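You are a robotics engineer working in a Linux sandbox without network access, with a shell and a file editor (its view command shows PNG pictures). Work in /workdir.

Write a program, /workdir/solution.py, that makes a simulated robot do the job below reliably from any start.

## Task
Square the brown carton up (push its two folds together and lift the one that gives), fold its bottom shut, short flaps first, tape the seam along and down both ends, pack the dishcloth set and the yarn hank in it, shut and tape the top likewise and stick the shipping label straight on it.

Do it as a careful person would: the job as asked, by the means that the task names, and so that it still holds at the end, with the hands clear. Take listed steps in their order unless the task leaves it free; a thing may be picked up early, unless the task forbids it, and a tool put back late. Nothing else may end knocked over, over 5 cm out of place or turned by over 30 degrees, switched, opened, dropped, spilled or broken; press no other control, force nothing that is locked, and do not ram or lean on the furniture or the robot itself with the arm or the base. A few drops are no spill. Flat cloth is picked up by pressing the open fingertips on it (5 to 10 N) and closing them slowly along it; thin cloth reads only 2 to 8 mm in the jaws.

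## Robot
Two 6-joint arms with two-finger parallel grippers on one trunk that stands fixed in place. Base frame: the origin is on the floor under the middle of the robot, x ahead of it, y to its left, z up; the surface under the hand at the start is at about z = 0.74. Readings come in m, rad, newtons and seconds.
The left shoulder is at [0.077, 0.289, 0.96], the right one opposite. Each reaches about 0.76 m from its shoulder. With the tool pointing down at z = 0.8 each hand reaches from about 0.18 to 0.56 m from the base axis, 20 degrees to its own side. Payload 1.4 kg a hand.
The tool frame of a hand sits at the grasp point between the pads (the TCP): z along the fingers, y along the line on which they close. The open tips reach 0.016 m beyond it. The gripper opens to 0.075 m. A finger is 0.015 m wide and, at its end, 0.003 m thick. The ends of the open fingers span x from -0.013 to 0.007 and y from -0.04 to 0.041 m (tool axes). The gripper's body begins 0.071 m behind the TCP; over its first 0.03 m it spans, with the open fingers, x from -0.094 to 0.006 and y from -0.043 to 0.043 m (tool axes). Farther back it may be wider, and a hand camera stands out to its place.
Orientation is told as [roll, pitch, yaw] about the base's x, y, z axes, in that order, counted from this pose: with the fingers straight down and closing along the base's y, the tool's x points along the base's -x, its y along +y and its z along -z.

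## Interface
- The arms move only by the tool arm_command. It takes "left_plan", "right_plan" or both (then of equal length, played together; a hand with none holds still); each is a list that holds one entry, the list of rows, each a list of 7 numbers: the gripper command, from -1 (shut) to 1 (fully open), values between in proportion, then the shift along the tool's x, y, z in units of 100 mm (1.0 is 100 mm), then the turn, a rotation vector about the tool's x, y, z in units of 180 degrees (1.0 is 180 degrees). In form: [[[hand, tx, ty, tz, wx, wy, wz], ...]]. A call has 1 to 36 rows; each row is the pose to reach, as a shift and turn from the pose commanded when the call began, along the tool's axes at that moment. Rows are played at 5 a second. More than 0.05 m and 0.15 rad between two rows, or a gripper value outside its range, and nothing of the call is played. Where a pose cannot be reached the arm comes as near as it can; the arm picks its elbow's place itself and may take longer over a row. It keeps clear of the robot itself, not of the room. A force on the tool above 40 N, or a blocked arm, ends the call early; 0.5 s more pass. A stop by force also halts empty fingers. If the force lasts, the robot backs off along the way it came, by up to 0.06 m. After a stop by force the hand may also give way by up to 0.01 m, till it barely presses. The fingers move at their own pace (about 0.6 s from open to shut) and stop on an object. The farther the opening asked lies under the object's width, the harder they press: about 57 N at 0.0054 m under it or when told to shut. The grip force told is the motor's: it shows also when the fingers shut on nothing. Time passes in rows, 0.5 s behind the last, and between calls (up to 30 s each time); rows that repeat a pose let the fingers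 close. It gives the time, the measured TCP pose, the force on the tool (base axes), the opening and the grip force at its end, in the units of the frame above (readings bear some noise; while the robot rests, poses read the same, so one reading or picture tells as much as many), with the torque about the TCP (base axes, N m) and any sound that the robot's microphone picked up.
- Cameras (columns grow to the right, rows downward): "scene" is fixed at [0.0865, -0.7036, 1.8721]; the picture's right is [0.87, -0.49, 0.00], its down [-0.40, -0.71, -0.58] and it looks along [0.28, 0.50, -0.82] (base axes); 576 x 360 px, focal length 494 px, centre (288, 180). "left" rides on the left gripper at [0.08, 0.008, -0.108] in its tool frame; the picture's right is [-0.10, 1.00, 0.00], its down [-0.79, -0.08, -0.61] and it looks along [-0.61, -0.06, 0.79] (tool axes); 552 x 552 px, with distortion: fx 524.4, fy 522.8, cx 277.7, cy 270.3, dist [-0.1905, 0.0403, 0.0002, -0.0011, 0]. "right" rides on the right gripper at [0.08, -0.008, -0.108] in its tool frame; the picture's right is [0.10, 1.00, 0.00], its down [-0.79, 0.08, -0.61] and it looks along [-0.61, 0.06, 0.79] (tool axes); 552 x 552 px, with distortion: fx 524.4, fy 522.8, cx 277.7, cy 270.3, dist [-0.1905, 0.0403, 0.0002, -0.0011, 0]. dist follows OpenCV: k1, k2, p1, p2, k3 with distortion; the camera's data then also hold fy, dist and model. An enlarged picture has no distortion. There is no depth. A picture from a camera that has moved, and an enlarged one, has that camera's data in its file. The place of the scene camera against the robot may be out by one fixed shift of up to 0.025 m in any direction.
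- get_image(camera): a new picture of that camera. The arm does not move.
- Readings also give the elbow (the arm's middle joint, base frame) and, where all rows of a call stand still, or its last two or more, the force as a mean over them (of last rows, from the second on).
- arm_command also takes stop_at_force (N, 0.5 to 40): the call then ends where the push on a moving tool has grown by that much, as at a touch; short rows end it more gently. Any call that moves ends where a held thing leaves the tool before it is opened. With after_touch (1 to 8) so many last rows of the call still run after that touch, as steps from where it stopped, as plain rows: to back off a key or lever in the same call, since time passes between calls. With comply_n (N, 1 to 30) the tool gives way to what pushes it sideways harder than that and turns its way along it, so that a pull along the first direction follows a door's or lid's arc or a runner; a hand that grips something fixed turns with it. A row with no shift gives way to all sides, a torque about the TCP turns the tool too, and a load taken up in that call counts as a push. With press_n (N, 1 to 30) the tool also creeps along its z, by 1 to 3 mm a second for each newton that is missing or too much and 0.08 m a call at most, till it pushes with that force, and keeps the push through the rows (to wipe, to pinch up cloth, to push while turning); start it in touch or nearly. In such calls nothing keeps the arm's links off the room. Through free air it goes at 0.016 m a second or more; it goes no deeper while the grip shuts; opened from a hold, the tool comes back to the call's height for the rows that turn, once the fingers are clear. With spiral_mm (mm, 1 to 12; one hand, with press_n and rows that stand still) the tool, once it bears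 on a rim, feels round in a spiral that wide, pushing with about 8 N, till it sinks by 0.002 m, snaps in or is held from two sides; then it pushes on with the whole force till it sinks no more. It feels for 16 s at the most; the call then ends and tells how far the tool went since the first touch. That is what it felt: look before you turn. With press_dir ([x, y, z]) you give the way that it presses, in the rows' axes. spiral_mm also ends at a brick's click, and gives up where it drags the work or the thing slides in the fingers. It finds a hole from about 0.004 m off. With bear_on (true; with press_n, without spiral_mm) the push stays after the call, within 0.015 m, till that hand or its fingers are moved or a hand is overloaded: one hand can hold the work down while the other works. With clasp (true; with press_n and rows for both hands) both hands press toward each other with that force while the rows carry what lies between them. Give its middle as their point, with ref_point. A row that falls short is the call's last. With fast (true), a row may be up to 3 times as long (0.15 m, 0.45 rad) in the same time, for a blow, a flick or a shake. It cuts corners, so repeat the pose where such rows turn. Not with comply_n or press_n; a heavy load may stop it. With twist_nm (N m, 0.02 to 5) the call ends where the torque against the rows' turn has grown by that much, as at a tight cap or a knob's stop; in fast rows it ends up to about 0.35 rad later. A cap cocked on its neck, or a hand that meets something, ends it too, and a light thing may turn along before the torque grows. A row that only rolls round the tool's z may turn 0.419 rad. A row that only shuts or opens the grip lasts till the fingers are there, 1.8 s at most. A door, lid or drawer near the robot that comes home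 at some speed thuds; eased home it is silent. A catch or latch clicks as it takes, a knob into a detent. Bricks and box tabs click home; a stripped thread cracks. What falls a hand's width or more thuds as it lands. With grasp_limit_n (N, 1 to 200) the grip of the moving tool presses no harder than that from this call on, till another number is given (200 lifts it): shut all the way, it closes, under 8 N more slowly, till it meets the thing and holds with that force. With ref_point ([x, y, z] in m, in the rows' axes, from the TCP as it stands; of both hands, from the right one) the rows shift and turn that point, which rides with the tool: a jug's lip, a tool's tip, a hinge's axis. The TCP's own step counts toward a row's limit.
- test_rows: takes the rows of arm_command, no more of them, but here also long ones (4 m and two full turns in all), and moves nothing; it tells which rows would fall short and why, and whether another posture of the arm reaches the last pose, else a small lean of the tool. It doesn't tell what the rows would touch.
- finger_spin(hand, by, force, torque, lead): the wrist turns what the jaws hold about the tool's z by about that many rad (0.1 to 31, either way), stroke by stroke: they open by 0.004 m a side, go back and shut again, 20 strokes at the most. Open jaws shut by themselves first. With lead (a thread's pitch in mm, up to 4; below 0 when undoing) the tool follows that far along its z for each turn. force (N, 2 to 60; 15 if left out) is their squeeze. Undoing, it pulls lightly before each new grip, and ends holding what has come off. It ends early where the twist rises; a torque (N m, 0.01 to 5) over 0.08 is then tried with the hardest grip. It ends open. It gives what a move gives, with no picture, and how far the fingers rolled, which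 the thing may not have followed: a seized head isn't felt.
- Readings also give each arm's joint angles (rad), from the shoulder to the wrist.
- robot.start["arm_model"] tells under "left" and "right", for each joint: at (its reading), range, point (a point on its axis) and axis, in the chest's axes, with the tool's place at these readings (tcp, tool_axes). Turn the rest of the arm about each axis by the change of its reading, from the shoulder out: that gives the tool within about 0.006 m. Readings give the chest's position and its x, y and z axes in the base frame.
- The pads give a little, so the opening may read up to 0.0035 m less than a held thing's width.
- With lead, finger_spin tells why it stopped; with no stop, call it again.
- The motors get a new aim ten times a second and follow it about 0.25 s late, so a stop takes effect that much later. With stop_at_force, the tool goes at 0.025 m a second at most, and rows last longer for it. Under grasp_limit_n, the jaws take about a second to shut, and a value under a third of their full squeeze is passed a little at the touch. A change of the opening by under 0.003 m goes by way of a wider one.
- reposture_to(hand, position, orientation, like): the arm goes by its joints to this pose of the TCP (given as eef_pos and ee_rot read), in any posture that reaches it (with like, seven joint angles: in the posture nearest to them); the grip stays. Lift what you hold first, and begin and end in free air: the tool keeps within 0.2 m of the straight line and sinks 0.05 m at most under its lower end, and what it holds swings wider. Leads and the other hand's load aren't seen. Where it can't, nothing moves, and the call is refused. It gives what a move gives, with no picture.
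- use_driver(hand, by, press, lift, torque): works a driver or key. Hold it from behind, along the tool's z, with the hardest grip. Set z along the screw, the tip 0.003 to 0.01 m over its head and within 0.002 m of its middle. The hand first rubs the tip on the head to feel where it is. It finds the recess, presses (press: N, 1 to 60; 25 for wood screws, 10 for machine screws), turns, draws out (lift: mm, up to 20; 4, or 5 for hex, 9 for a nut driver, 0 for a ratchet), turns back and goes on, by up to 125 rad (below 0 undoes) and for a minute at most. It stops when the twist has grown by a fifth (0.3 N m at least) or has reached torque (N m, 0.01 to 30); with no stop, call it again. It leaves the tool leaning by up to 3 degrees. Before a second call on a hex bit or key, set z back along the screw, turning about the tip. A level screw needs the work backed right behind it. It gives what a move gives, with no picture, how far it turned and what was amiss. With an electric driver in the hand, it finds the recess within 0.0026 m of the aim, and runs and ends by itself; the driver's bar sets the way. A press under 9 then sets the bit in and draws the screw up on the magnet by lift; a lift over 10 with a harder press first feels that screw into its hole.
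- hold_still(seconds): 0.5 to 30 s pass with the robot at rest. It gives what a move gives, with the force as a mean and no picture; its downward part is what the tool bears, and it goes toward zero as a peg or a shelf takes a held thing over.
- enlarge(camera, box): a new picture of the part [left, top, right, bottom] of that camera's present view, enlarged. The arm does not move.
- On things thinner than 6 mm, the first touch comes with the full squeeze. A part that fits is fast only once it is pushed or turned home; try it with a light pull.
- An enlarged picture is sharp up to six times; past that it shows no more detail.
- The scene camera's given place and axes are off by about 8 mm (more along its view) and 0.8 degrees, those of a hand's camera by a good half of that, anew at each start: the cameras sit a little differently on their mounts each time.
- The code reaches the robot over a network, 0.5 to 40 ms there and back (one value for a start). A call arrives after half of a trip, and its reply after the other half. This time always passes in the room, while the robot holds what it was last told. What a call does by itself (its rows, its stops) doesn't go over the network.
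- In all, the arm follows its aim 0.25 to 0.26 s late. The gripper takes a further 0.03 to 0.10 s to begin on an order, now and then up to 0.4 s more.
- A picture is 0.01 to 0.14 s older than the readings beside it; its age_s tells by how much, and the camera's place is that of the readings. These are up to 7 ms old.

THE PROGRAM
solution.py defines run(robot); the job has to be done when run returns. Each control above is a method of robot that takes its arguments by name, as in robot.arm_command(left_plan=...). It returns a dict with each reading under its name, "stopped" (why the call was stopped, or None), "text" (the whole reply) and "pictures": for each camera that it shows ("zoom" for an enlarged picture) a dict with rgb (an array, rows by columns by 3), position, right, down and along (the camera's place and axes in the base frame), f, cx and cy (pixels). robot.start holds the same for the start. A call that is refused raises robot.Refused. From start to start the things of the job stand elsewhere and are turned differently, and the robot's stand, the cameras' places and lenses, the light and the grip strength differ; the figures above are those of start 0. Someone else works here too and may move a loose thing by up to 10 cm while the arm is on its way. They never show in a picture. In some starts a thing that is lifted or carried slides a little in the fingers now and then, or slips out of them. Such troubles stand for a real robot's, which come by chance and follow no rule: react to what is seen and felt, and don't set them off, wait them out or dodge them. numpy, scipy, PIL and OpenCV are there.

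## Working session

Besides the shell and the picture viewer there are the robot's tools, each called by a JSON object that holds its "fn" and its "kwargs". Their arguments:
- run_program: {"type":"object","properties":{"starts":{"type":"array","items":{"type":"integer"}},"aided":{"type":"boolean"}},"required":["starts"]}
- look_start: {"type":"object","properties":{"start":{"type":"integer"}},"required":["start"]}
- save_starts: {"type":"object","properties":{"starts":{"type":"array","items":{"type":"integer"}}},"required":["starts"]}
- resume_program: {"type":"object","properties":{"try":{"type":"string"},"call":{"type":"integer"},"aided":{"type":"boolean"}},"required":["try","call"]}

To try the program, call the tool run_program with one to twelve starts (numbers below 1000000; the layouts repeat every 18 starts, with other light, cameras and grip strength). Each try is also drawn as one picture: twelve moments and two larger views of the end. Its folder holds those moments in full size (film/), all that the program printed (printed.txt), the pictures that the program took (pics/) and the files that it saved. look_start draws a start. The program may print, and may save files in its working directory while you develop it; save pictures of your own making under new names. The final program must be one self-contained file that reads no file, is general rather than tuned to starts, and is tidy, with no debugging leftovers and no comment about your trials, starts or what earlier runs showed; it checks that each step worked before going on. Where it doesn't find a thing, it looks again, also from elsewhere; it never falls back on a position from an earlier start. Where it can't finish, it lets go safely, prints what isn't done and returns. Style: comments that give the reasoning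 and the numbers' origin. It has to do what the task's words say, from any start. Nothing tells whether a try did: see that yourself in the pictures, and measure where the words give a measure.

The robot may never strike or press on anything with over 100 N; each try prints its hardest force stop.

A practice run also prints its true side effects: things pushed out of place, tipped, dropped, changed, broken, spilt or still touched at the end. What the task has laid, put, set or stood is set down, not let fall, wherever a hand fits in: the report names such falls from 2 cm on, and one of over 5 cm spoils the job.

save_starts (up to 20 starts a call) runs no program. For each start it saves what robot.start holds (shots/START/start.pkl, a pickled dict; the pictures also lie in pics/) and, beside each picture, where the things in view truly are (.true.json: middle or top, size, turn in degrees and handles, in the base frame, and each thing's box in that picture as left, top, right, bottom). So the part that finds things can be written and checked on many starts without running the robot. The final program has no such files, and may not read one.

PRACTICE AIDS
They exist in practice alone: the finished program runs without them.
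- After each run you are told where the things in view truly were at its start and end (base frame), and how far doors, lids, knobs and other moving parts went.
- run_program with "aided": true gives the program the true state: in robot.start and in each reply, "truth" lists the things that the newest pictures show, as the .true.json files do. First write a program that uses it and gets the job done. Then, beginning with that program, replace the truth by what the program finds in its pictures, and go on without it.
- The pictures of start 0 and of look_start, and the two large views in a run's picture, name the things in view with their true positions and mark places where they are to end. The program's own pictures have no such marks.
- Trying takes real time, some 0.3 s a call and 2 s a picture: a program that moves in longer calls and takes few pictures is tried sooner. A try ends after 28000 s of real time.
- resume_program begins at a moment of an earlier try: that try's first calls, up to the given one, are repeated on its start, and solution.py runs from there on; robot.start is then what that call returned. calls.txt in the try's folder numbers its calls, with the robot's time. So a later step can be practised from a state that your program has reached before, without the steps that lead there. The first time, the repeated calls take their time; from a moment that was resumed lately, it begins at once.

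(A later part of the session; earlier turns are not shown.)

```bash
cd /workdir && cat src/2_arms.py src/6_handling.py
```

```text
# -------------------------------------------------------------------- motion

ROWS_PER_SECOND, ROWS_PER_CALL = 5, 36
ROW_SHIFT, ROW_TURN = 0.047, 0.14  # just inside what one row may do
AIR = 0.03  # kept round a travelling arm: it covers sag and cut corners
# The beam under the arms, as far out as test_rows keeps the hands from it.
BEAM = Block(at(), (-0.3, -0.5, TABLE), (0.16, 0.5, 0.9))


@dataclass
class Load:
    """What a hand holds, in the tool's axes."""
    balls: tuple = ()
    weight: float = 0.0
    middle: tuple = (0.0, 0.0, 0.0)
    contact: tuple = (0.0, 0.0, 0.0)  # where the hand's push acts


class Arms:
    """Moves the arms. They are soft, so a push is had by commanding each
    joint as far beyond its aim as the torque for that push deflects it."""

    def __init__(self, robot):
        self.robot, self.reply = robot, robot.start
        self.zero = {hand: np.zeros(6) for hand in SIDE}  # joints at reading 0
        self.shift = dict.fromkeys(SIDE, at())  # of the mounts, from the model's
        self.sense = {hand: np.zeros(6) for hand in SIDE}  # their last way
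        self.torque = {hand: np.zeros(6) for hand in SIDE}
        self.push = {hand: np.zeros(3) for hand in SIDE}
        self.aim = {hand: self.pose(hand) for hand in SIDE}
        self.sent = {hand: self.reading(hand) for hand in SIDE}
        self.home = {hand: self.joints(hand) for hand in SIDE}
        self.unsure = set(SIDE)  # hands whose commanded pose is only guessed
        self.idle = set(SIDE)  # hands that may be sent out of the other's way
        self.jaws = {hand: WIDE for hand in SIDE}
        self.load = {hand: Load() for hand in SIDE}
        self.heard = ""
        self.chance = np.random.default_rng(0)
        # The obstacles by name. The robot's own are its mast and the arms' mounts.
        self.room = {
            "table": [Block(at(), (-1, -2, 0), (2, 2, TABLE))],
            "robot": [Block(at(), (-0.3, -0.08, 0), (0.0, 0.08, 2))]
            + [Block(at(*mount(hand)), (-0.05, -0.05, -0.1), (0.05, 0.05, 0.0))
               for hand in SIDE]}

    # ---- readings

    def reading(self, hand):
        roll, pitch, yaw = np.degrees(self.reply[hand + "_ee_rot"])
        return (at(*self.reply[hand + "_eef_pos"])
                @ rz(yaw) @ ry(pitch) @ rx(roll) @ DOWN)

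    def unread(self, hand, joints):
        """How far the joints truly are beyond their readings."""
        sag = np.r_[0, SAG * np.sin(np.cumsum(joints[1:4])), 0, 0]
        return (self.zero[hand] + sag - FLEX * self.torque[hand]
                - PLAY * self.sense[hand])

    def corrected(self, hand, reading):
        joints = joints_of(hand, reading)[0]
        return self.shift[hand] @ tool_of(hand, joints + self.unread(hand, joints))

    def pose(self, hand):
        return self.corrected(hand, self.reading(hand))

    def solve(self, hand, poses):
        """As joints_of, for the arm as it has been calibrated."""
        return joints_of(hand, inverse(self.shift[hand]) @ poses, self.zero[hand])

    def nearest(self, hand, pose):
        """A pose within the joints' ranges. Where need be, it keeps the fingers'
        place and gives up some of their direction."""
        low = LOWEST + np.maximum(self.zero[hand], 0) + 0.02
        high = HIGHEST + np.minimum(self.zero[hand], 0) - 0.02
        for _ in range(8):
            joints, spare = self.solve(hand, pose)
            if spare > 0.015:
                break
            near = tool_of(hand, np.clip(joints, low, high))
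            pose = at(*(pose - near)[:3, 3]) @ near
        return pose

    def adjust(self, hand, zero, shift):
        joints = self.solve(hand, self.aim[hand])[0]
        self.zero[hand] = self.zero[hand] + zero
        self.shift[hand] = self.shift[hand] @ shift
        self.aim[hand] = self.shift[hand] @ tool_of(hand, joints + zero)

    def tips(self, hand, frame=at()):
        """Where the fingers' ends are, in a frame."""
        return apply(inverse(frame) @ self.pose(hand), TIP)

    def opening(self, hand):
        return self.reply[hand + "_gripper_width"]

    def joints(self, hand):
        return joints_of(hand, self.aim[hand])[0]

    # ---- straight moves

    def move(self, paths=None, push=None, jaws=None, speed=0.12, dwell=0.0):
        """Take hands along poses (as many for one as for the other) while
        their pushes change to the given ones. A hand that moves and is given
        no push ends with none."""
        paths, push, jaws = dict(paths or {}), dict(push or {}), jaws or {}
        self.jaws.update(jaws)
        for hand in {*push, *jaws} - set(paths):
            paths[hand] = self.aim[hand]
            push.setdefault(hand, self.push[hand])
        self.idle -= set(paths)
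        count = max(np.size(path) // 16 for path in paths.values())
        stops = {hand: zip(np.broadcast_to(path, (count, 4, 4)).copy(),
                           np.zeros((count, 3)) + push.get(hand, 0.0))
                 for hand, path in paths.items()}
        rows = [{hand: (self.aim[hand], self.push[hand]) for hand in paths}]
        for _ in range(count):
            goal = {hand: next(stops[hand]) for hand in paths}
            rows += self._subdivide(rows[-1], goal, speed)
        rows += rows[-1:] * round(dwell * ROWS_PER_SECOND)
        commands = [{hand: self._command(hand, *row[hand]) for hand in paths}
                    for row in rows[1:]]
        self._run(commands)

    def _run(self, commands, jolts=1, cuts=6):
        """Play commands. A call also ends at a row that the robot cuts short to
        keep clear of itself, and when a chattering fingertip trips the force
        limit for an instant; a few times, the rest is played all the same."""
        rows = [{hand: self.sent[hand] for hand in commands[0]}]
        for goal in commands:
            last = rows[-1]
            steps = 1 + int(max(
                max(apart(last[h], goal[h]) / ROW_SHIFT,
                    length(turn_between(last[h], goal[h])) / ROW_TURN) for h in goal))
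            rows += [{h: blend(last[h], goal[h], (i + 1) / steps) for h in goal}
                     for i in range(steps)]
        played = self._play(rows[1:1 + ROWS_PER_CALL])
        stopped, rest = self.reply["stopped"], rows[1 + played:]
        if stopped and jolts and "force" in stopped:
            self._run(rows[played:], jolts - 1, cuts)
        elif stopped or rest and not cuts:
            for hand in rows[0]:
                self.aim[hand], self.push[hand] = self.pose(hand), np.zeros(3)
            raise Setback(stopped or "the robot is in its own way")
        elif rest:
            self._run(rest, jolts, cuts - (played < ROWS_PER_CALL))

    def lower(self, hand, depth):
        """Go down, by a depth at most, till something holds the hand up."""
        for _ in range(round(depth / 0.008)):
            before = self.pose(hand)[2, 3]
            self.move({hand: at(z=-0.008) @ self.aim[hand]})
            if self.pose(hand)[2, 3] > max(self.aim[hand][2, 3] + 0.005, before - 0.003):
                return True
        return False

    def back_off(self, hand):
        """Stop pushing, let go of what is only pinched, and draw back."""
        empty = not self.load[hand].weight
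        self.move(push={hand: 0.0}, dwell=0.4,
                  jaws={hand: max(self.jaws[hand], 0.015)} if empty else None)
        way = [at(z=0.3 * back) @ self.aim[hand] @ at(z=-back) for back in np.r_[0:0.06:7j]]
        clear = self.gaps(hand, joints_of(hand, way)[0]).min(1) >= min(
            self.gaps(hand, self.joints(hand)).min(), 0.01)
        self.move({hand: way[np.flatnonzero(clear & (self.solve(hand, way)[1] > 0)).max(initial=0)]},
                  speed=0.05)

    def shut(self, hand, force):
        """Shut a hand on something, pressing no harder than a force."""
        self.jaws[hand] = 0
        self._play([{hand: self.sent[hand]}] * 7, grasp_limit_n=force)

    @staticmethod
    def _subdivide(start, goal, speed):
        """Rows that keep to the speed, to 0.12 rad and to 3 N a row."""
        ends = {hand: start[hand] + goal[hand] for hand in goal}
        steps = 1 + int(max(
            max(apart(a, b) * ROWS_PER_SECOND / speed,
                length(turn_between(a, b)) / 0.12, length(g - f) / 3)
            for a, f, b, g in ends.values()))
        return [{hand: (blend(a, b, share), f + share * (g - f))
                 for hand, (a, f, b, g) in ends.items()}
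                for share in np.arange(1, steps + 1) / steps]

    def _command(self, hand, pose, push):
        """The pose to command so that the hand gets to `pose` and pushes."""
        pose = self.nearest(hand, pose)
        (before, joints), load = self.solve(hand, [self.aim[hand], pose])[0], self.load[hand]
        moved = (joints - before) / TRAIL
        self.sense[hand] = np.clip(self.sense[hand] + 1.5 * moved, -1, 1)
        self.aim[hand], self.push[hand] = pose, push
        self.torque[hand] = (torques(hand, joints, load.contact, push)
                             + torques(hand, joints, load.middle, (0, 0, load.weight)))
        joints = (joints - self.unread(hand, joints) + TRAIL * self.sense[hand]
                  + self.torque[hand] / STIFFNESS)
        return tool_of(hand, np.clip(joints, LOWEST + 0.003, HIGHEST - 0.003))

    def _play(self, commands, **options):
        """One call of arm_command; returns the number of rows that it began."""
        plans = {}
        for hand in commands[0]:
            start, grip = self.sent[hand], 2 * self.jaws[hand] / WIDE - 1
            plans[hand + "_plan"] = [[
                np.r_[grip, 10 * (inverse(start) @ row[hand])[:3, 3],
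                      turn_between(start, row[hand]) / np.pi].tolist()
                for row in commands]]
        self.reply = self.robot.arm_command(**plans, **options)
        self.heard += str(self.reply.get("heard", ""))
        text = self.reply["text"]
        ended = re.search(r"stopped in row (\d+)|as the arm can: row (\d+)", text)
        played = min(int(ended[ended.lastindex]), len(commands)) if ended else len(commands)
        for hand, last in commands[played - 1].items():
            before = commands[played - 2][hand] if played > 1 else self.sent[hand]
            short = re.search(hand + r" hand out of reach.*short by (\S+) m and (\S+) rad", text)
            if self.reply["stopped"]:
                last = self.reading(hand)
            elif short:
                step = apart(before, last) + 0.2 * length(turn_between(before, last))
                missing = float(short[1]) + 0.2 * float(short[2])
                last = blend(last, before, missing / max(step, missing, 1e-6))
            if short or self.reply["stopped"]:
                self.unsure.add(hand)
            self.sent[hand] = last
        return played

    def _anchor(self, hand):
        """Rows count from the commanded pose, which no reading tells. Only
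        reposture_to sets it outright, so it is sent where the hand is."""
        pose, reading = self.pose(hand), self.reading(hand)
        try:
            self.reply = self.robot.reposture_to(
                hand=hand, position=list(self.reply[hand + "_eef_pos"]),
                orientation=list(self.reply[hand + "_ee_rot"]),
                like=list(self.reply[hand + "_joint angles"]))
        except self.robot.Refused:
            return
        self.aim[hand], self.sent[hand] = pose, reading
        self.unsure.discard(hand)

    # ---- keeping clear

    def bulk(self, hand, joints=None, opening=None):
        """The balls of an arm, then those of its fingers and its load, for one
        posture or many."""
        frames = links(hand, self.joints(hand) if joints is None else joints)
        opening = self.jaws[hand] if opening is None else opening
        held = [*PALM_BALLS, *finger_balls(opening), *self.load[hand].balls]
        parts = UPPER_ARM_BALLS, FOREARM_BALLS, WRIST_BALLS, held
        return np.concatenate(list(map(place_balls, frames, parts)), -2)

    def gaps(self, hand, joints, opening=None, touching=()):
        """The air between an arm and each obstacle. Its fingers and its load
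        do not count against what they are meant to be touching, and the other
        arm does not count at all if it is named as "arm" there."""
        balls = self.bulk(hand, joints, opening)
        gaps = [block.gap(balls[..., :ARM_BALLS if name in touching else None, :])
                for name, blocks in self.room.items() for block in blocks]
        # The robot goes by its readings when it keeps clear of itself.
        read = self.bulk(hand, joints - self.zero[hand], opening)
        gaps.append(BEAM.gap(read - np.r_[self.shift[hand][:3, 3], 0]))
        if "arm" not in touching:
            gaps.append(gap_between(balls, self.bulk(OTHER[hand])))
        return np.stack(gaps, -1)

    def ease(self, hand, poses, opening=None, touching=()):
        """How easily an arm takes all of these poses: 1 with 0.3 rad in every
        joint and 0.03 m of air to spare, below 0 if it cannot take them."""
        joints = joints_of(hand, poses)[0]
        ease = min(self.solve(hand, poses)[1].min() / 0.3, 1)
        if ease < -1:
            return ease - 10
        if OTHER[hand] in self.idle:
            touching = (*touching, "arm")
        return min(ease, self.gaps(hand, joints, opening, touching).min() / AIR)

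    def choose(self, hand, options, poses_of, opening=None, touching=(),
               cost=lambda *option: 0.0):
        """The option (a tuple) whose poses come easiest, less their cost. The
        last fifth of the ease counts five times."""
        def merit(option):
            ease = self.ease(hand, poses_of(*option), opening, touching)
            return ease + 4 * min(ease - 0.2, 0) - cost(*option)
        return max(options, key=merit)

    def travel(self, hand, pose, opening=None):
        """Go to a pose through free air, by the joints and round obstacles."""
        if hand in self.unsure:
            self._anchor(hand)
        opening = self.jaws[hand] if opening is None else opening
        goal, other = joints_of(hand, self.nearest(hand, pose))[0], OTHER[hand]
        if other in self.idle:
            balls = self.bulk(hand, goal)
            self.park(other, lambda bulk: 10 * max(0.1 - gap_between(balls, bulk), 0))
        route = self._route(hand, goal, max(opening, self.jaws[hand]))
        self.move({hand: tool_of(hand, route)}, jaws={hand: opening}, speed=0.22)

    def park(self, hand, nuisance):
        """Leave an arm idle, and draw it in if its bulk is then less of a nuisance."""
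        now = self.joints(hand)

        def cost(joints):
            tight = self.gaps(hand, joints).min() < AIR / 2
            return nuisance(self.bulk(hand, joints)) + tight + 0.005 * length(joints - now)

        best = min([now] + [np.array([swing, *bent, np.pi / 2, now[5]])
                            for swing in np.arange(-1.2, 0.7, 0.3) for bent in DRAWN_IN], key=cost)
        idle, self.idle = self.idle | {hand}, set()
        if best is not now:
            self.travel(hand, tool_of(hand, best))
        self.idle = idle

    def _route(self, hand, goal, opening):
        """The straight way if it is clear; else a detour, found by moving two
        waypoints about at random and keeping what improves it."""
        start = self.joints(hand)
        air = np.minimum(self.gaps(hand, np.array([start, goal]), opening), AIR)
        stride = np.array([0.08, 0.08, 0.08, 0.11, 0.11, 0.11])  # rad a row

        def rate(waypoints):
            stops = [start, *waypoints, goal]
            route = np.vstack([
                np.linspace(a, b, 2 + int(length((b - a) / stride)))[1:]
                for a, b in zip(stops, stops[1:])])
            # Where it is tight at an end, the air asked for grows from there.
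            grown = 0.004 * np.arange(len(route))[:, None]
            asked = np.minimum(air[0] + grown, air[1] + grown[::-1])
            lack = np.minimum(asked, AIR) - self.gaps(hand, route, opening)
            lack = max(lack.max() - 0.002, 0)
            way = length(np.diff(stops, axis=0) / stride).sum()
            return 5000 * lack + way, lack, route

        _, lack, route = rate([])
        if not lack:
            return route
        waypoints = np.linspace(start, goal, 4)[1:3]
        best, chance = rate(waypoints), self.chance
        for count in range(600):
            if count > 150 and not best[1]:
                break
            change = chance.normal(size=(chance.integers(1, 3), 6))
            change *= chance.choice([0.1, 0.3, 0.6]) * (chance.random(6) < 0.6)
            trial = np.clip(waypoints + change, ROAM_LOW, ROAM_HIGH)
            rated = rate(trial)
            if rated[0] < best[0]:
                best, waypoints = rated, trial
        return best[2]


# Detours stay in front of the robot, the only part of the room that is seen.
ROAM_LOW = np.array([-1.3, -0.6, 0.5, -1.45, 0.15, -2.0])
ROAM_HIGH = np.array([1.3, 1.4, 2.8, 1.45, 3.0, 2.0])
DRAWN_IN = (0.0, 1.5, 1.3), (-0.45, 1.8, 1.4), (-0.45, 1.2, 1.3)  # shoulder, elbow, wrist


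# ----------------------------------------------------- taking and setting down

@dataclass
class Grasp:
    """The ways to take a thing."""
    ways: list  # (cost, the tool's poses in its frame, from the hover to the hold)
    opening: float
    width: tuple  # what the jaws may read when they have it
    force: float


HOVER = 0.07  # from this much higher the fingers clear a thing and can see it


def item_way(flip=0, tilt=0, roll=0):
    """Along the fingers toward an item's middle, and just short of it."""
    line = rz(flip) @ at(z=0.026) @ rx(roll) @ ry(tilt)
    return [line @ at(z=z) @ DOWN for z in (HOVER, 0.008)]


def raised(pose, height):
    return at(z=height) @ pose


class Handling:
    """Picks things up and puts them down."""

    def __init__(self, arms, bench):
        self.arms, self.bench = arms, bench
        self.held = None  # the item in the left hand, and the hold on it

    def _best_way(self, name, grasp):
        return self.arms.choose(
            THINGS[name].hand, grasp.ways, lambda _, way: self.bench.place[name] @ way,
            grasp.opening, (name, "table"), lambda cost, _: cost)[1]

    def within_reach(self, name, grasp):
        poses = self.bench.place[name] @ self._best_way(name, grasp)
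        return self.arms.solve(THINGS[name].hand, poses)[1].min() > 0.04

    def line_up(self, name, grasp):
        """Hover over a thing till the hand's camera sees it where the hand
        expects it, since it may have been moved meanwhile. Returns the way."""
        arms, bench, thing = self.arms, self.bench, THINGS[name]
        for _ in range(5):
            frame, way = bench.place[name], self._best_way(name, grasp)
            arms.travel(thing.hand, frame @ way[0], grasp.opening)
            seen = bench.look(thing.hand).settle(name, frame)
            if seen is None:
                bench.find_again(name)
                continue
            bench.note(name, seen)
            if apart(seen, frame) < 0.02 and abs(yaw_of(inverse(frame) @ seen)) < 8:
                return way
        raise Setback(f"the hand did not get over the {name}")

    def take(self, name, grasp):
        """Shut the fingers on a thing; returns the tool's pose in its frame."""
        arms, hand = self.arms, THINGS[name].hand
        for _ in range(3):
            way = self.line_up(name, grasp)
            poses = self.bench.place[name] @ way
            arms.move({hand: poses}, speed=0.05, dwell=0.2)
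            dbg('reach', name, (arms.pose(hand) - poses[-1])[:3, 3])  # dev
            if apart(arms.pose(hand), poses[-1]) < 0.012:
                arms.shut(hand, grasp.force)
                dbg('take', name, arms.opening(hand), xy(self.bench.place[name]), true(name))  # dev
                if grasp.width[0] < arms.opening(hand) < grasp.width[1]:
                    del arms.room[name]
                    return way[-1]
                arms.move(jaws={hand: grasp.opening}, dwell=0.4)
            arms.move({hand: poses[::-1]})
        raise Setback(f"the fingers did not get hold of the {name}")

    def take_item(self, name, grasp):
        hold = self.take(name, grasp)
        balls = [(x, 0, 0.026, 0.032) for x in (-0.075, -0.035, 0.035, 0.075)]
        self.arms.load[LEFT] = Load(place_balls(inverse(hold), balls), 1.0)
        self.held = name, hold
        self.arms.move({LEFT: raised(self.arms.aim[LEFT], HOVER)})
        inhand(LEFT, name, hold)  # dev
        return hold

    def off_centre(self):
        """How far along the tool's x the held item's middle lies from its aim."""
        name, hold = self.held
        frame = self.arms.pose(LEFT) @ inverse(hold)
        seen = self.bench.look(LEFT).centre_on(frame, name)
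        return (inverse(frame) @ seen)[0, 3] * hold[0, 0]

    def release(self, hand, opening):
        self.arms.load[hand] = Load()
        if hand == LEFT:
            self.held = None
        self.arms.move(push={hand: 0.0}, jaws={hand: opening}, dwell=0.6)

    def find_what_slipped(self):
        """Jaws that have shut all the way have lost their load."""
        for hand, name in ((LEFT, self.held and self.held[0]), (RIGHT, GUN)):
            if self.arms.load[hand].weight and self.arms.opening(hand) < 0.01:
                self.release(hand, WIDE)
                self.bench.locate(name)

    def set_down(self, needed):
        """Set the item down on the nearest bare place that is out of some
        blocks and where an upright hand can take it again."""
        arms, bench = self.arms, self.bench
        name, hold = self.held
        old, bare = bench.place[name], cKDTree(bench.bare)
        plan = corners(np.r_[-0.1:0.1:5j], (-0.035, 0.035), (0,))
        blocks = needed + [b for other in (*THINGS, "leaflet", "walls")
                           for b in arms.room.get(other, ())]

        def crowding(frame):
            points = apply(frame, plan)
            air = min(block.distance(points + (0, 0, 0.025)).min() for block in blocks)
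            off_table = max(bare.query(points)[0].max() - 0.008, 0)
            return 40 * (max(0.03 - air, 0) + off_table) + apart(frame, old)

        def poses(frame):
            return [raised(frame @ h, z) for h in (hold, item_way(flip)[-1])
                    for z in (0, HOVER)]

        flip = 0 if hold[0, 0] < 0 else 180
        frames = [on_table(x, y, yaw + flip) for x, y, yaw in product(
            np.arange(0.22, 0.56, 0.03), np.arange(0.1, 0.65, 0.03), range(-90, 91, 30))]
        frames = [f for f in frames if arms.solve(LEFT, poses(f))[1].min() > 0.1]
        options = [(f,) for f in sorted(frames or [old], key=crowding)[:60]]
        frame, = arms.choose(LEFT, options, poses, WIDE, ("table",), crowding)
        dbg('shift', name, xy(old), xy(frame), crowding(frame))  # dev
        arms.travel(LEFT, raised(frame @ hold, HOVER))
        inhand(LEFT, name, hold)  # dev
        arms.move({LEFT: frame @ hold}, push={LEFT: (0, 0, -2)}, speed=0.06)
        self.release(LEFT, WIDE)
        arms.move({LEFT: raised(frame @ hold, HOVER)})
        bench.note(name, frame)

    def pack(self, name, side):
        """Lay an item along the near (-1) or the far (1) wall of the carton.
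        The hand is too broad to stand upright there, so it leans to the middle."""
        arms, bench = self.arms, self.bench
        hold = self.take_item(name, UPRIGHT_GRASP)

        def inside(share, z):
            """High up, the wrist only gets there if the fingers point outward."""
            pose = bench.carton @ tool_at(0.034 * side * share, 0, hold[2, 3] + z,
                                          lean=14 * side * share, spin=-90)
            pivot = at(*pose[:3, 3]) @ rz(bearing(LEFT, pose[:3, 3]))
            tilted = pivot @ ry(-np.arange(0, 26, 2)) @ inverse(pivot) @ pose
            return tilted[np.minimum(arms.solve(LEFT, tilted)[1], 0.06).argmax()]

        way = [inside(0, TOP_UP + FLAP + 0.035), inside(0, 0.15), inside(0.2, 0.115),
               inside(1, 0.06), inside(1, 0.012)]
        arms.travel(LEFT, way[0])
        bench.confirm_carton()
        inhand(LEFT, name, hold)  # dev
        off = self.off_centre()
        dbg('off', off)  # dev
        if abs(off) > 0.018:  # the hand would then not fit in beside the end wall
            raise Setback(f"the {name} has slid in the fingers")
        way = way @ at(-off)
        arms.move({LEFT: way}, speed=0.06)
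        arms.move(push={LEFT: (0, 0, -2)}, dwell=0.2)
        dbg('pack', arms.tips(LEFT, bench.carton), arms.opening(LEFT), true(name), true())  # dev
        self.release(LEFT, min(arms.opening(LEFT) + 0.012, WIDE))
        arms.move({LEFT: way[:0:-1]}, speed=0.08)
        view, lying = bench.look(LEFT), bench.carton @ at(0.04 * side, 0, 0.055)
        _, share = view.judge(lying, [corners((-0.02, 0.02), (-0.08, 0.08), (0,))], view.colour("board"))
        dbg('packed', share); snap('packed', view)  # dev
        arms.move({LEFT: way[0]})
        if share > 0.55:
            raise Setback(f"the {name} does not lie in the carton")


FULL_GRIP = 200
ITEM_GRIP = 12  # the full grip would crush the dishcloth box
# The items are 0.052 and 0.055 m wide; the pads take up to 0.0035 m off that.
# A hand that is to go into the carton has to hold them upright.
UPRIGHT_GRASP = Grasp([(0, item_way(flip)) for flip in (0, 180)], WIDE, (0.03, 0.062), ITEM_GRIP)
ANY_GRASP = Grasp([(abs(tilt) / 40 + abs(roll) / 11, item_way(flip, tilt, roll))
                   for flip, tilt, roll in product((0, 180), (0, -15, -30), range(-24, 25, 6))],
                  WIDE, (0.03, 0.066), ITEM_GRIP)
```

```bash
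cd /workdir && cat src/7_carton.py
```

```text
# ------------------------------------------------- shaping and moving the carton

def along(frame, x=0.0, y=0.0, z=0.0):
    """A force given in a frame's axes."""
    return frame[:3, :3] @ (x, y, z)


def each(value_of):
    return {hand: value_of(hand) for hand in SIDE}


# Fingers are set down this far beside a fold. The left ones stay there, since
# they chatter when they slide; the right ones push the carton against them.
BESIDE = 0.014


class Carton:
    """Squares the carton up, turns it, and folds its flaps."""

    def __init__(self, arms, bench):
        self.arms, self.bench = arms, bench

    # ---- while it is flat

    def slide(self, goal):
        """Slide the flat carton toward a frame under both hands' fingertips,
        whose pads hold better on it than it does on the table."""
        arms, middle = self.arms, at(y=-BROAD / 2)
        start = self.bench.carton @ middle
        turn = wrap(yaw_of(goal) - yaw_of(start))
        share = 1 / np.ceil(abs(turn) / 60 + 1e-6)  # more would cross the arms
        end = blend(start, goal @ middle, share)

        def places(hand):
            spot = apply(rz(-yaw_of(start) - share * turn / 2), (0, 0.1 * SIDE[hand], 0.012))
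            return np.array([apply(blend(start, end, s), spot) for s in np.linspace(0, 1, 6)])

        def poses(hand, lean):
            heading = bearing(hand, places(hand)[3])
            return [tips_at(*place, heading=heading, lean=lean) for place in places(hand)]

        def drag(hand):
            """Pressed with 3 N, the carton takes 2 N a hand to slide."""
            ways = np.gradient(places(hand), axis=0)
            return 2 * ways / (length(ways)[:, None] + 0.0005) + (0, 0, -3)

        paths = {}
        for hand in SIDE:
            lean, = arms.choose(hand, product(range(0, 41, 5)), partial(poses, hand),
                                0, (FLAT, "table", "arm"), lambda lean: abs(lean - 15) / 100)
            paths[hand] = poses(hand, lean)
            arms.travel(hand, raised(paths[hand][0], 0.05), 0)
        self.bench.confirm_carton()
        arms.move(each(lambda hand: paths[hand][0]), each(lambda hand: (0, 0, -3)), speed=0.06)
        arms.move(paths, each(drag), speed=0.05, dwell=0.4)
        arms.move(push=each(lambda hand: 0.0))
        arms.move(each(lambda hand: raised(paths[hand][-1], 0.07)))
        self.bench.note(FLAT, end @ inverse(middle))

    @staticmethod
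    def at_left_fold(frame, heading, roll, back=0.0, height=0.002):
        """The shut left fingers, laid so far over that only their very end
        meets the fold. It then bears on the lower layer, as it must: pushed
        on the upper one, the carton is only pressed flatter."""
        return frame @ tips_at(0, LONG / 2 + 0.002 + back, height, heading=heading, roll=-roll)

    @staticmethod
    def at_right_fold(frame, lean, angle, back=0.0, rise=0.0):
        """The shut right fingers, upright beside the fold that gives."""
        _, y, z = apply(at(y=-LONG / 2) @ rx(-angle), (0, -BROAD, 0))
        return frame @ tips_at(0, y - 0.004 - back, max(z - 0.005, 0.002) + rise, lean=lean)

    @staticmethod
    def astride_right_fold(frame, lean, angle, back=0.0, rise=0.0):
        """The right fingers, 0.05 m open, one on either side of that fold."""
        _, y, z = apply(at(y=-LONG / 2) @ rx(-angle), (0, -BROAD, 0))
        return (frame @ tips_at(0, y - 0.005 - back, z - 0.018 + rise, lean=lean, roll=30)
                @ at(y=0.025))

    def _stop_left_fold(self, frame):
        """Bring the left fingers over the left fold; returns their poses."""
        def poses(*option):
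            return [self.at_left_fold(frame, *option, back) for back in (0, 0.01)]
        option = self.arms.choose(LEFT, product((0, 15, -15), (50,)), poses, 0,
                                  (FLAT, "table", "arm"), lambda heading, _: abs(heading) / 100)
        left = partial(self.at_left_fold, frame, *option)
        self.arms.travel(LEFT, left(0, 0.06), 0)
        return left

    def push_folds_together(self):
        """Squeeze the flat carton between its folds and lift the right one."""
        arms, frame = self.arms, self.bench.carton @ at(y=BESIDE)
        left = self._stop_left_fold(frame)
        lean, = arms.choose(
            RIGHT, product(range(0, 41, 5)),
            lambda lean: [self.at_right_fold(frame, lean, a, 2 * BESIDE) for a in (0, 30, 75)],
            0, (FLAT, "table"), lambda lean: lean / 100)
        right = partial(self.at_right_fold, frame, lean)
        arms.travel(RIGHT, right(0, 2 * BESIDE, 0.06), 0)
        self.bench.confirm_carton()
        arms.move({LEFT: left(), RIGHT: right(0, 2 * BESIDE)},
                  each(lambda hand: (0, 0, -1.5)), speed=0.05)
        dbg('table', arms.tips(LEFT, frame), arms.tips(RIGHT, frame))  # dev
        if any(arms.tips(hand, frame)[2] > 0.009 for hand in SIDE):
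            raise Setback("the fingers did not get down beside the folds")

        def squeeze(angle, force, speed=0.04, dwell=0.0):
            diagonal = apply(rx(-angle), (0, BROAD, 0)) + (0, LONG, 0)
            _, y, z = force * diagonal / length(diagonal)
            arms.move({LEFT: left(), RIGHT: right(angle)},
                      {LEFT: along(frame, 0, -y, -1.5), RIGHT: along(frame, 0, y, z)},
                      speed=speed, dwell=dwell)
            dbg('sq', angle, force, arms.tips(LEFT, frame), arms.tips(RIGHT, frame), arms.reply['left_force'][1], arms.reply['right_force'][1], true().split('wall')[1][:4])  # dev

        arms.move({RIGHT: right(0)}, {RIGHT: (0, 0, -0.5)}, speed=0.025)
        squeeze(2, 6)
        if length(arms.tips(LEFT) - arms.tips(RIGHT)) < LONG + BROAD - 0.015:
            raise Setback("a finger rode over its fold")
        squeeze(8, 14, 0.02)
        # The creases give at 18 to 28 N. Lifted first, the fold keeps the push
        # that is stored in the arms from flinging it open.
        squeeze(22, 19)
        squeeze(22, 28, dwell=0.6)
        # The creases' torque stays about the same while the lever grows.
        for angle, force in ((30, 14), (40, 9), (55, 6), (75, 4)):
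            squeeze(angle, force)
        squeeze(75, 3, dwell=3)
        arms.move({LEFT: left(), RIGHT: [right(a) for a in (60, 45, 30)]}, speed=0.06)
        arms.move({LEFT: [left(0.02, 0.005), left(0.03, 0.06)],
                   RIGHT: [right(30, 0.025), right(30, 0.03, 0.08)]}, speed=0.08)
        self.bench.note_carton(frame, tube(45))

    def fold_over(self, angle):
        """Board springs back by about a third, so the end walls are pushed as
        far past square as they go (135 degrees), and held till they have set."""
        arms, frame = self.arms, self.bench.carton @ at(y=BESIDE)
        left = self._stop_left_fold(frame)
        lean, = arms.choose(
            RIGHT, product(range(0, 41, 5)),
            lambda lean: [self.astride_right_fold(frame, lean, a, rise=0.02)
                          for a in (angle, 90, 120, 145)],
            0.05, (FLAT, "table", "arm"), lambda lean: lean / 50)
        right = partial(self.astride_right_fold, frame, lean)
        arms.travel(RIGHT, right(angle, 2 * BESIDE, 0.06), 0.05)
        self.bench.confirm_carton()
        arms.move({LEFT: left(), RIGHT: right(angle, 2 * BESIDE, 0.01)}, {LEFT: (0, 0, -1.5)},
                  speed=0.05)
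        arms.move({RIGHT: [right(angle, BESIDE + 0.005), right(angle)]}, speed=0.04)
        arms.move({RIGHT: [right(a) for a in np.linspace(angle, 92, 5)]},
                  {LEFT: along(frame, 0, -3, -1), RIGHT: along(frame, 0, 3, -1)}, speed=0.05)
        arms.move({RIGHT: [right(100), right(110)]}, {RIGHT: along(frame, 0, 3, -6)}, speed=0.05)
        # From here the push goes down into the table, and the left hand is in
        # the wall's way.
        arms.move({LEFT: [left(0.03, 0.01), left(0.11, 0.06)]})
        arms.move({RIGHT: [right(a) for a in (120, 130, 140)]}, {RIGHT: (0, 0, -5)},
                  speed=0.05, dwell=7)
        dbg('140', true())  # dev
        arms.move({RIGHT: [right(a, 0, 0.005) for a in np.linspace(130, 86, 5)]}, speed=0.06)
        arms.move({RIGHT: [right(86, 0.012, 0.02), right(86, 0.03, 0.06)]}, speed=0.08)
        self.bench.note_carton(frame, tube(88))

    # ---- once it is square

    def carry(self, goal, height, new_height=None):
        """Clamp the carton between its end walls, at a height, and set it down
        at a frame. With a new height, which the clamped points are to end at,
        it also goes a quarter turn head over heels, away from the robot."""
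        arms, start = self.arms, self.bench.carton
        tumble = 0 if new_height is None else 90
        lift = 0.02 if tumble else 0.01
        shares = np.linspace(0, 1, 10)

        def clamp(hand, slant, lean, camera, share, back=0.0, rise=0.0):
            angle = np.radians(share * tumble)
            # This keeps the edge that it rolls over at the table's level.
            z = height * np.cos(angle) + (new_height or 0) * np.sin(angle)
            middle = blend(start, goal, share) @ at(z=z + rise) @ ry(share * tumble)
            return middle @ from_end(hand, 0, END + back, 0, slant, lean, camera)

        def samples(hand, *option):
            stages = [(0, 0.025), (1, 0.025)] + [(share, 0, lift) for share in shares[::3]]
            return [clamp(hand, *option, *stage) for stage in stages]

        hold, (block,) = {}, arms.room.pop(FLAT)
        for hand in SIDE:
            options = [option for option in product(
                range(15, 66, 5), np.arange(-30, 61, 6) + tumble / 2, (1, -1))
                if block.gap(place_balls(clamp(hand, *option, 0), PALM_BALLS)) > 0.015]
            hold[hand] = partial(clamp, hand, *arms.choose(
                hand, options, partial(samples, hand), 0.06, ("arm",),
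                lambda slant, lean, _: abs(slant - 50) / 200 + abs(lean - tumble / 2) / 400))
        arms.room[FLAT] = [block]
        for hand in SIDE:
            arms.travel(hand, hold[hand](0, 0.025, 0.005), 0.06)
        self.bench.confirm_carton()

        def stage(*stage):
            return each(lambda hand: hold[hand](*stage))

        def squeeze(shares):
            return each(lambda hand: [along(blend(start, goal, s), y=-7 * SIDE[hand])
                                      for s in shares])

        arms.move(stage(0, 0.012), speed=0.06)
        arms.move(stage(0), squeeze([0]), speed=0.025, dwell=0.2)
        span = length(arms.tips(LEFT) - arms.tips(RIGHT))
        dbg('clamp', span, arms.tips(LEFT, start), arms.tips(RIGHT, start))  # dev
        if not -0.02 < span - 2 * END < 0.045:  # steep fingers bear with their flanks
            arms.move(stage(0, 0.035), speed=0.05)
            raise Setback("the hands did not meet the carton's end walls")
        arms.move(each(lambda hand: [hold[hand](s, 0, lift) for s in shares]),
                  squeeze(shares), speed=0.06)
        arms.move(stage(1, 0, -0.003), squeeze([1]), speed=0.025)
        arms.move(each(lambda hand: [hold[hand](1, 0, -0.003), hold[hand](1, 0.025, 0.005)]),
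                  speed=0.05)

    # ---- its flaps

    def fold_short_flaps(self, height):
        """Push both short flaps in at once, so that the pushes cancel, and as
        far past shut as there is room, so that they spring back less."""
        arms, frame = self.arms, self.bench.carton

        def on_flap(hand, angle, rise=0.0):
            _, inward, up = apply(rx(-angle), (0, 0, 0.055))
            return frame @ from_end(hand, 0, END - inward, height - 0.0025 + up + rise,
                                    45, camera=-1)

        def arc(angles, rises=(0.0,) * 8):
            return each(lambda hand: list(map(partial(on_flap, hand), angles, rises)))

        for hand in SIDE:
            arms.travel(hand, on_flap(hand, -30), 0.06)
        self.bench.confirm_carton()
        arms.move(arc(np.linspace(-10, 119, 8)), speed=0.04, dwell=3)
        dbg('short', true())  # dev
        arms.move(arc((100, 70, 40, 0), (0, 0, 0, 0.04)), speed=0.08)

    def fold_long_flaps(self, height):
        """A long flap's crease is too stiff for the light carton to stand still
        under a push. So the right hand pinches the far flap and turns it about
        its hinge, and then holds the carton by it against the left hand's push
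        on the near flap."""
        arms, top = self.arms, self.bench.carton @ at(z=height)
        near_hinge, opening = top @ at(-HINGE - 0.002, 0, 0.002), 0.055

        def across(rise):
            """The back of the left fingers lies level, on both short flaps."""
            return top @ at(-0.008, 0.06, rise) @ rz(-15) @ from_end(LEFT, 0, -0.12, 0, 42, 5)

        def pinching(slant, angle, back=0.0):
            return (top @ at(HINGE - 0.001) @ ry(-angle)
                    @ from_end(RIGHT, 0.001, 0.08 + back, 0.048, slant))

        def pushing(turn, angle, rise=0.0):
            """One left finger is outside the near flap, the other one over it."""
            x, _, z = apply(ry(angle), (0, 0, 0.058 - 0.01 * angle / 90))
            lean = np.interp(angle, (0, 65), (15, 0))
            return (near_hinge @ at(x, 0, z + rise) @ rz(turn)  # spares the wrist
                    @ from_end(LEFT, 0, 0, 0, 18, lean) @ at(y=-opening / 2))

        def easiest(hand, pose_of, usual):
            value, = arms.choose(hand, product(usual + np.r_[-12:13:4]),
                                 lambda value: [pose_of(value, a) for a in (0, 30, 50, 75)],
                                 opening, (FLAT, "arm"), lambda value: abs(value - usual) / 40)
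            return partial(pose_of, value)

        pinch, behind = easiest(RIGHT, pinching, 57), easiest(LEFT, pushing, -12)
        arms.travel(RIGHT, pinch(4, 0.06), 0.05)
        arms.travel(LEFT, across(0.1), 0)
        self.bench.confirm_carton()
        # A short flap that stands up by more than 7 degrees jams the long ones.
        arms.move({LEFT: across(0.03), RIGHT: pinch(4, 0.05)}, speed=0.08)
        arms.move({LEFT: across(-0.006), RIGHT: pinch(4)}, {LEFT: (0, 0, -4.5)},
                  speed=0.05, dwell=0.2)
        arms.shut(RIGHT, FULL_GRIP)
        self.bench.zoom(top[:3, 3], .35); self.bench.look(LEFT); dbg('pinch', arms.reply['left_force'], arms.opening(RIGHT), arms.tips(LEFT, top), true())  # dev
        if not 0.001 < arms.opening(RIGHT) < 0.01:
            raise Setback("the fingers missed the far flap")
        arms.move({RIGHT: [pinch(18), pinch(33)]}, {RIGHT: (0, 0, -3)}, speed=0.04)
        arms.move({LEFT: [across(0.04), across(0.095)], RIGHT: [pinch(42), pinch(72)]},
                  {RIGHT: (0, 0, -4)}, speed=0.06)
        arms.move({LEFT: behind(-12, 0.04)}, jaws={LEFT: opening})
        arms.move({LEFT: behind(-12)}, speed=0.06)
        # The crease gives suddenly, so the push grows only while the flap stalls.
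        angle, force = 0, 5
        for _ in range(14):
            push = along(top @ ry(angle), force)
            arms.move({LEFT: behind(angle + 12), RIGHT: pinch(72)},
                      {LEFT: push, RIGHT: (*-push[:2], -3)}, speed=0.04)
            x, _, z = apply(inverse(near_hinge) @ arms.pose(LEFT), TIP + (0, opening / 2, 0))
            gain = np.degrees(np.arctan2(x, z)) - angle
            dbg('near', round(angle + gain), force, np.hypot(x, z), true())  # dev
            angle, force = angle + gain, min(force + 2 * (gain < 6) - 1.5 * (gain > 16), 16)
            if angle > 68:
                break
        else:
            raise Setback("the near flap did not fold")
        arms.move(push={RIGHT: 0.0}, jaws={RIGHT: 0.012}, dwell=0.4)
        arms.move({RIGHT: pinch(72, 0.06)}, speed=0.06)
        arms.move({LEFT: behind(90)}, {LEFT: (0, 0, -12)}, speed=0.04, dwell=6)
        self.bench.zoom(top[:3, 3], .4); dbg('shut', arms.tips(LEFT, top), true())  # dev
        arms.move({LEFT: behind(90, 0.025)}, jaws={LEFT: WIDE}, speed=0.04)
        arms.move({LEFT: behind(90, 0.075)})
```

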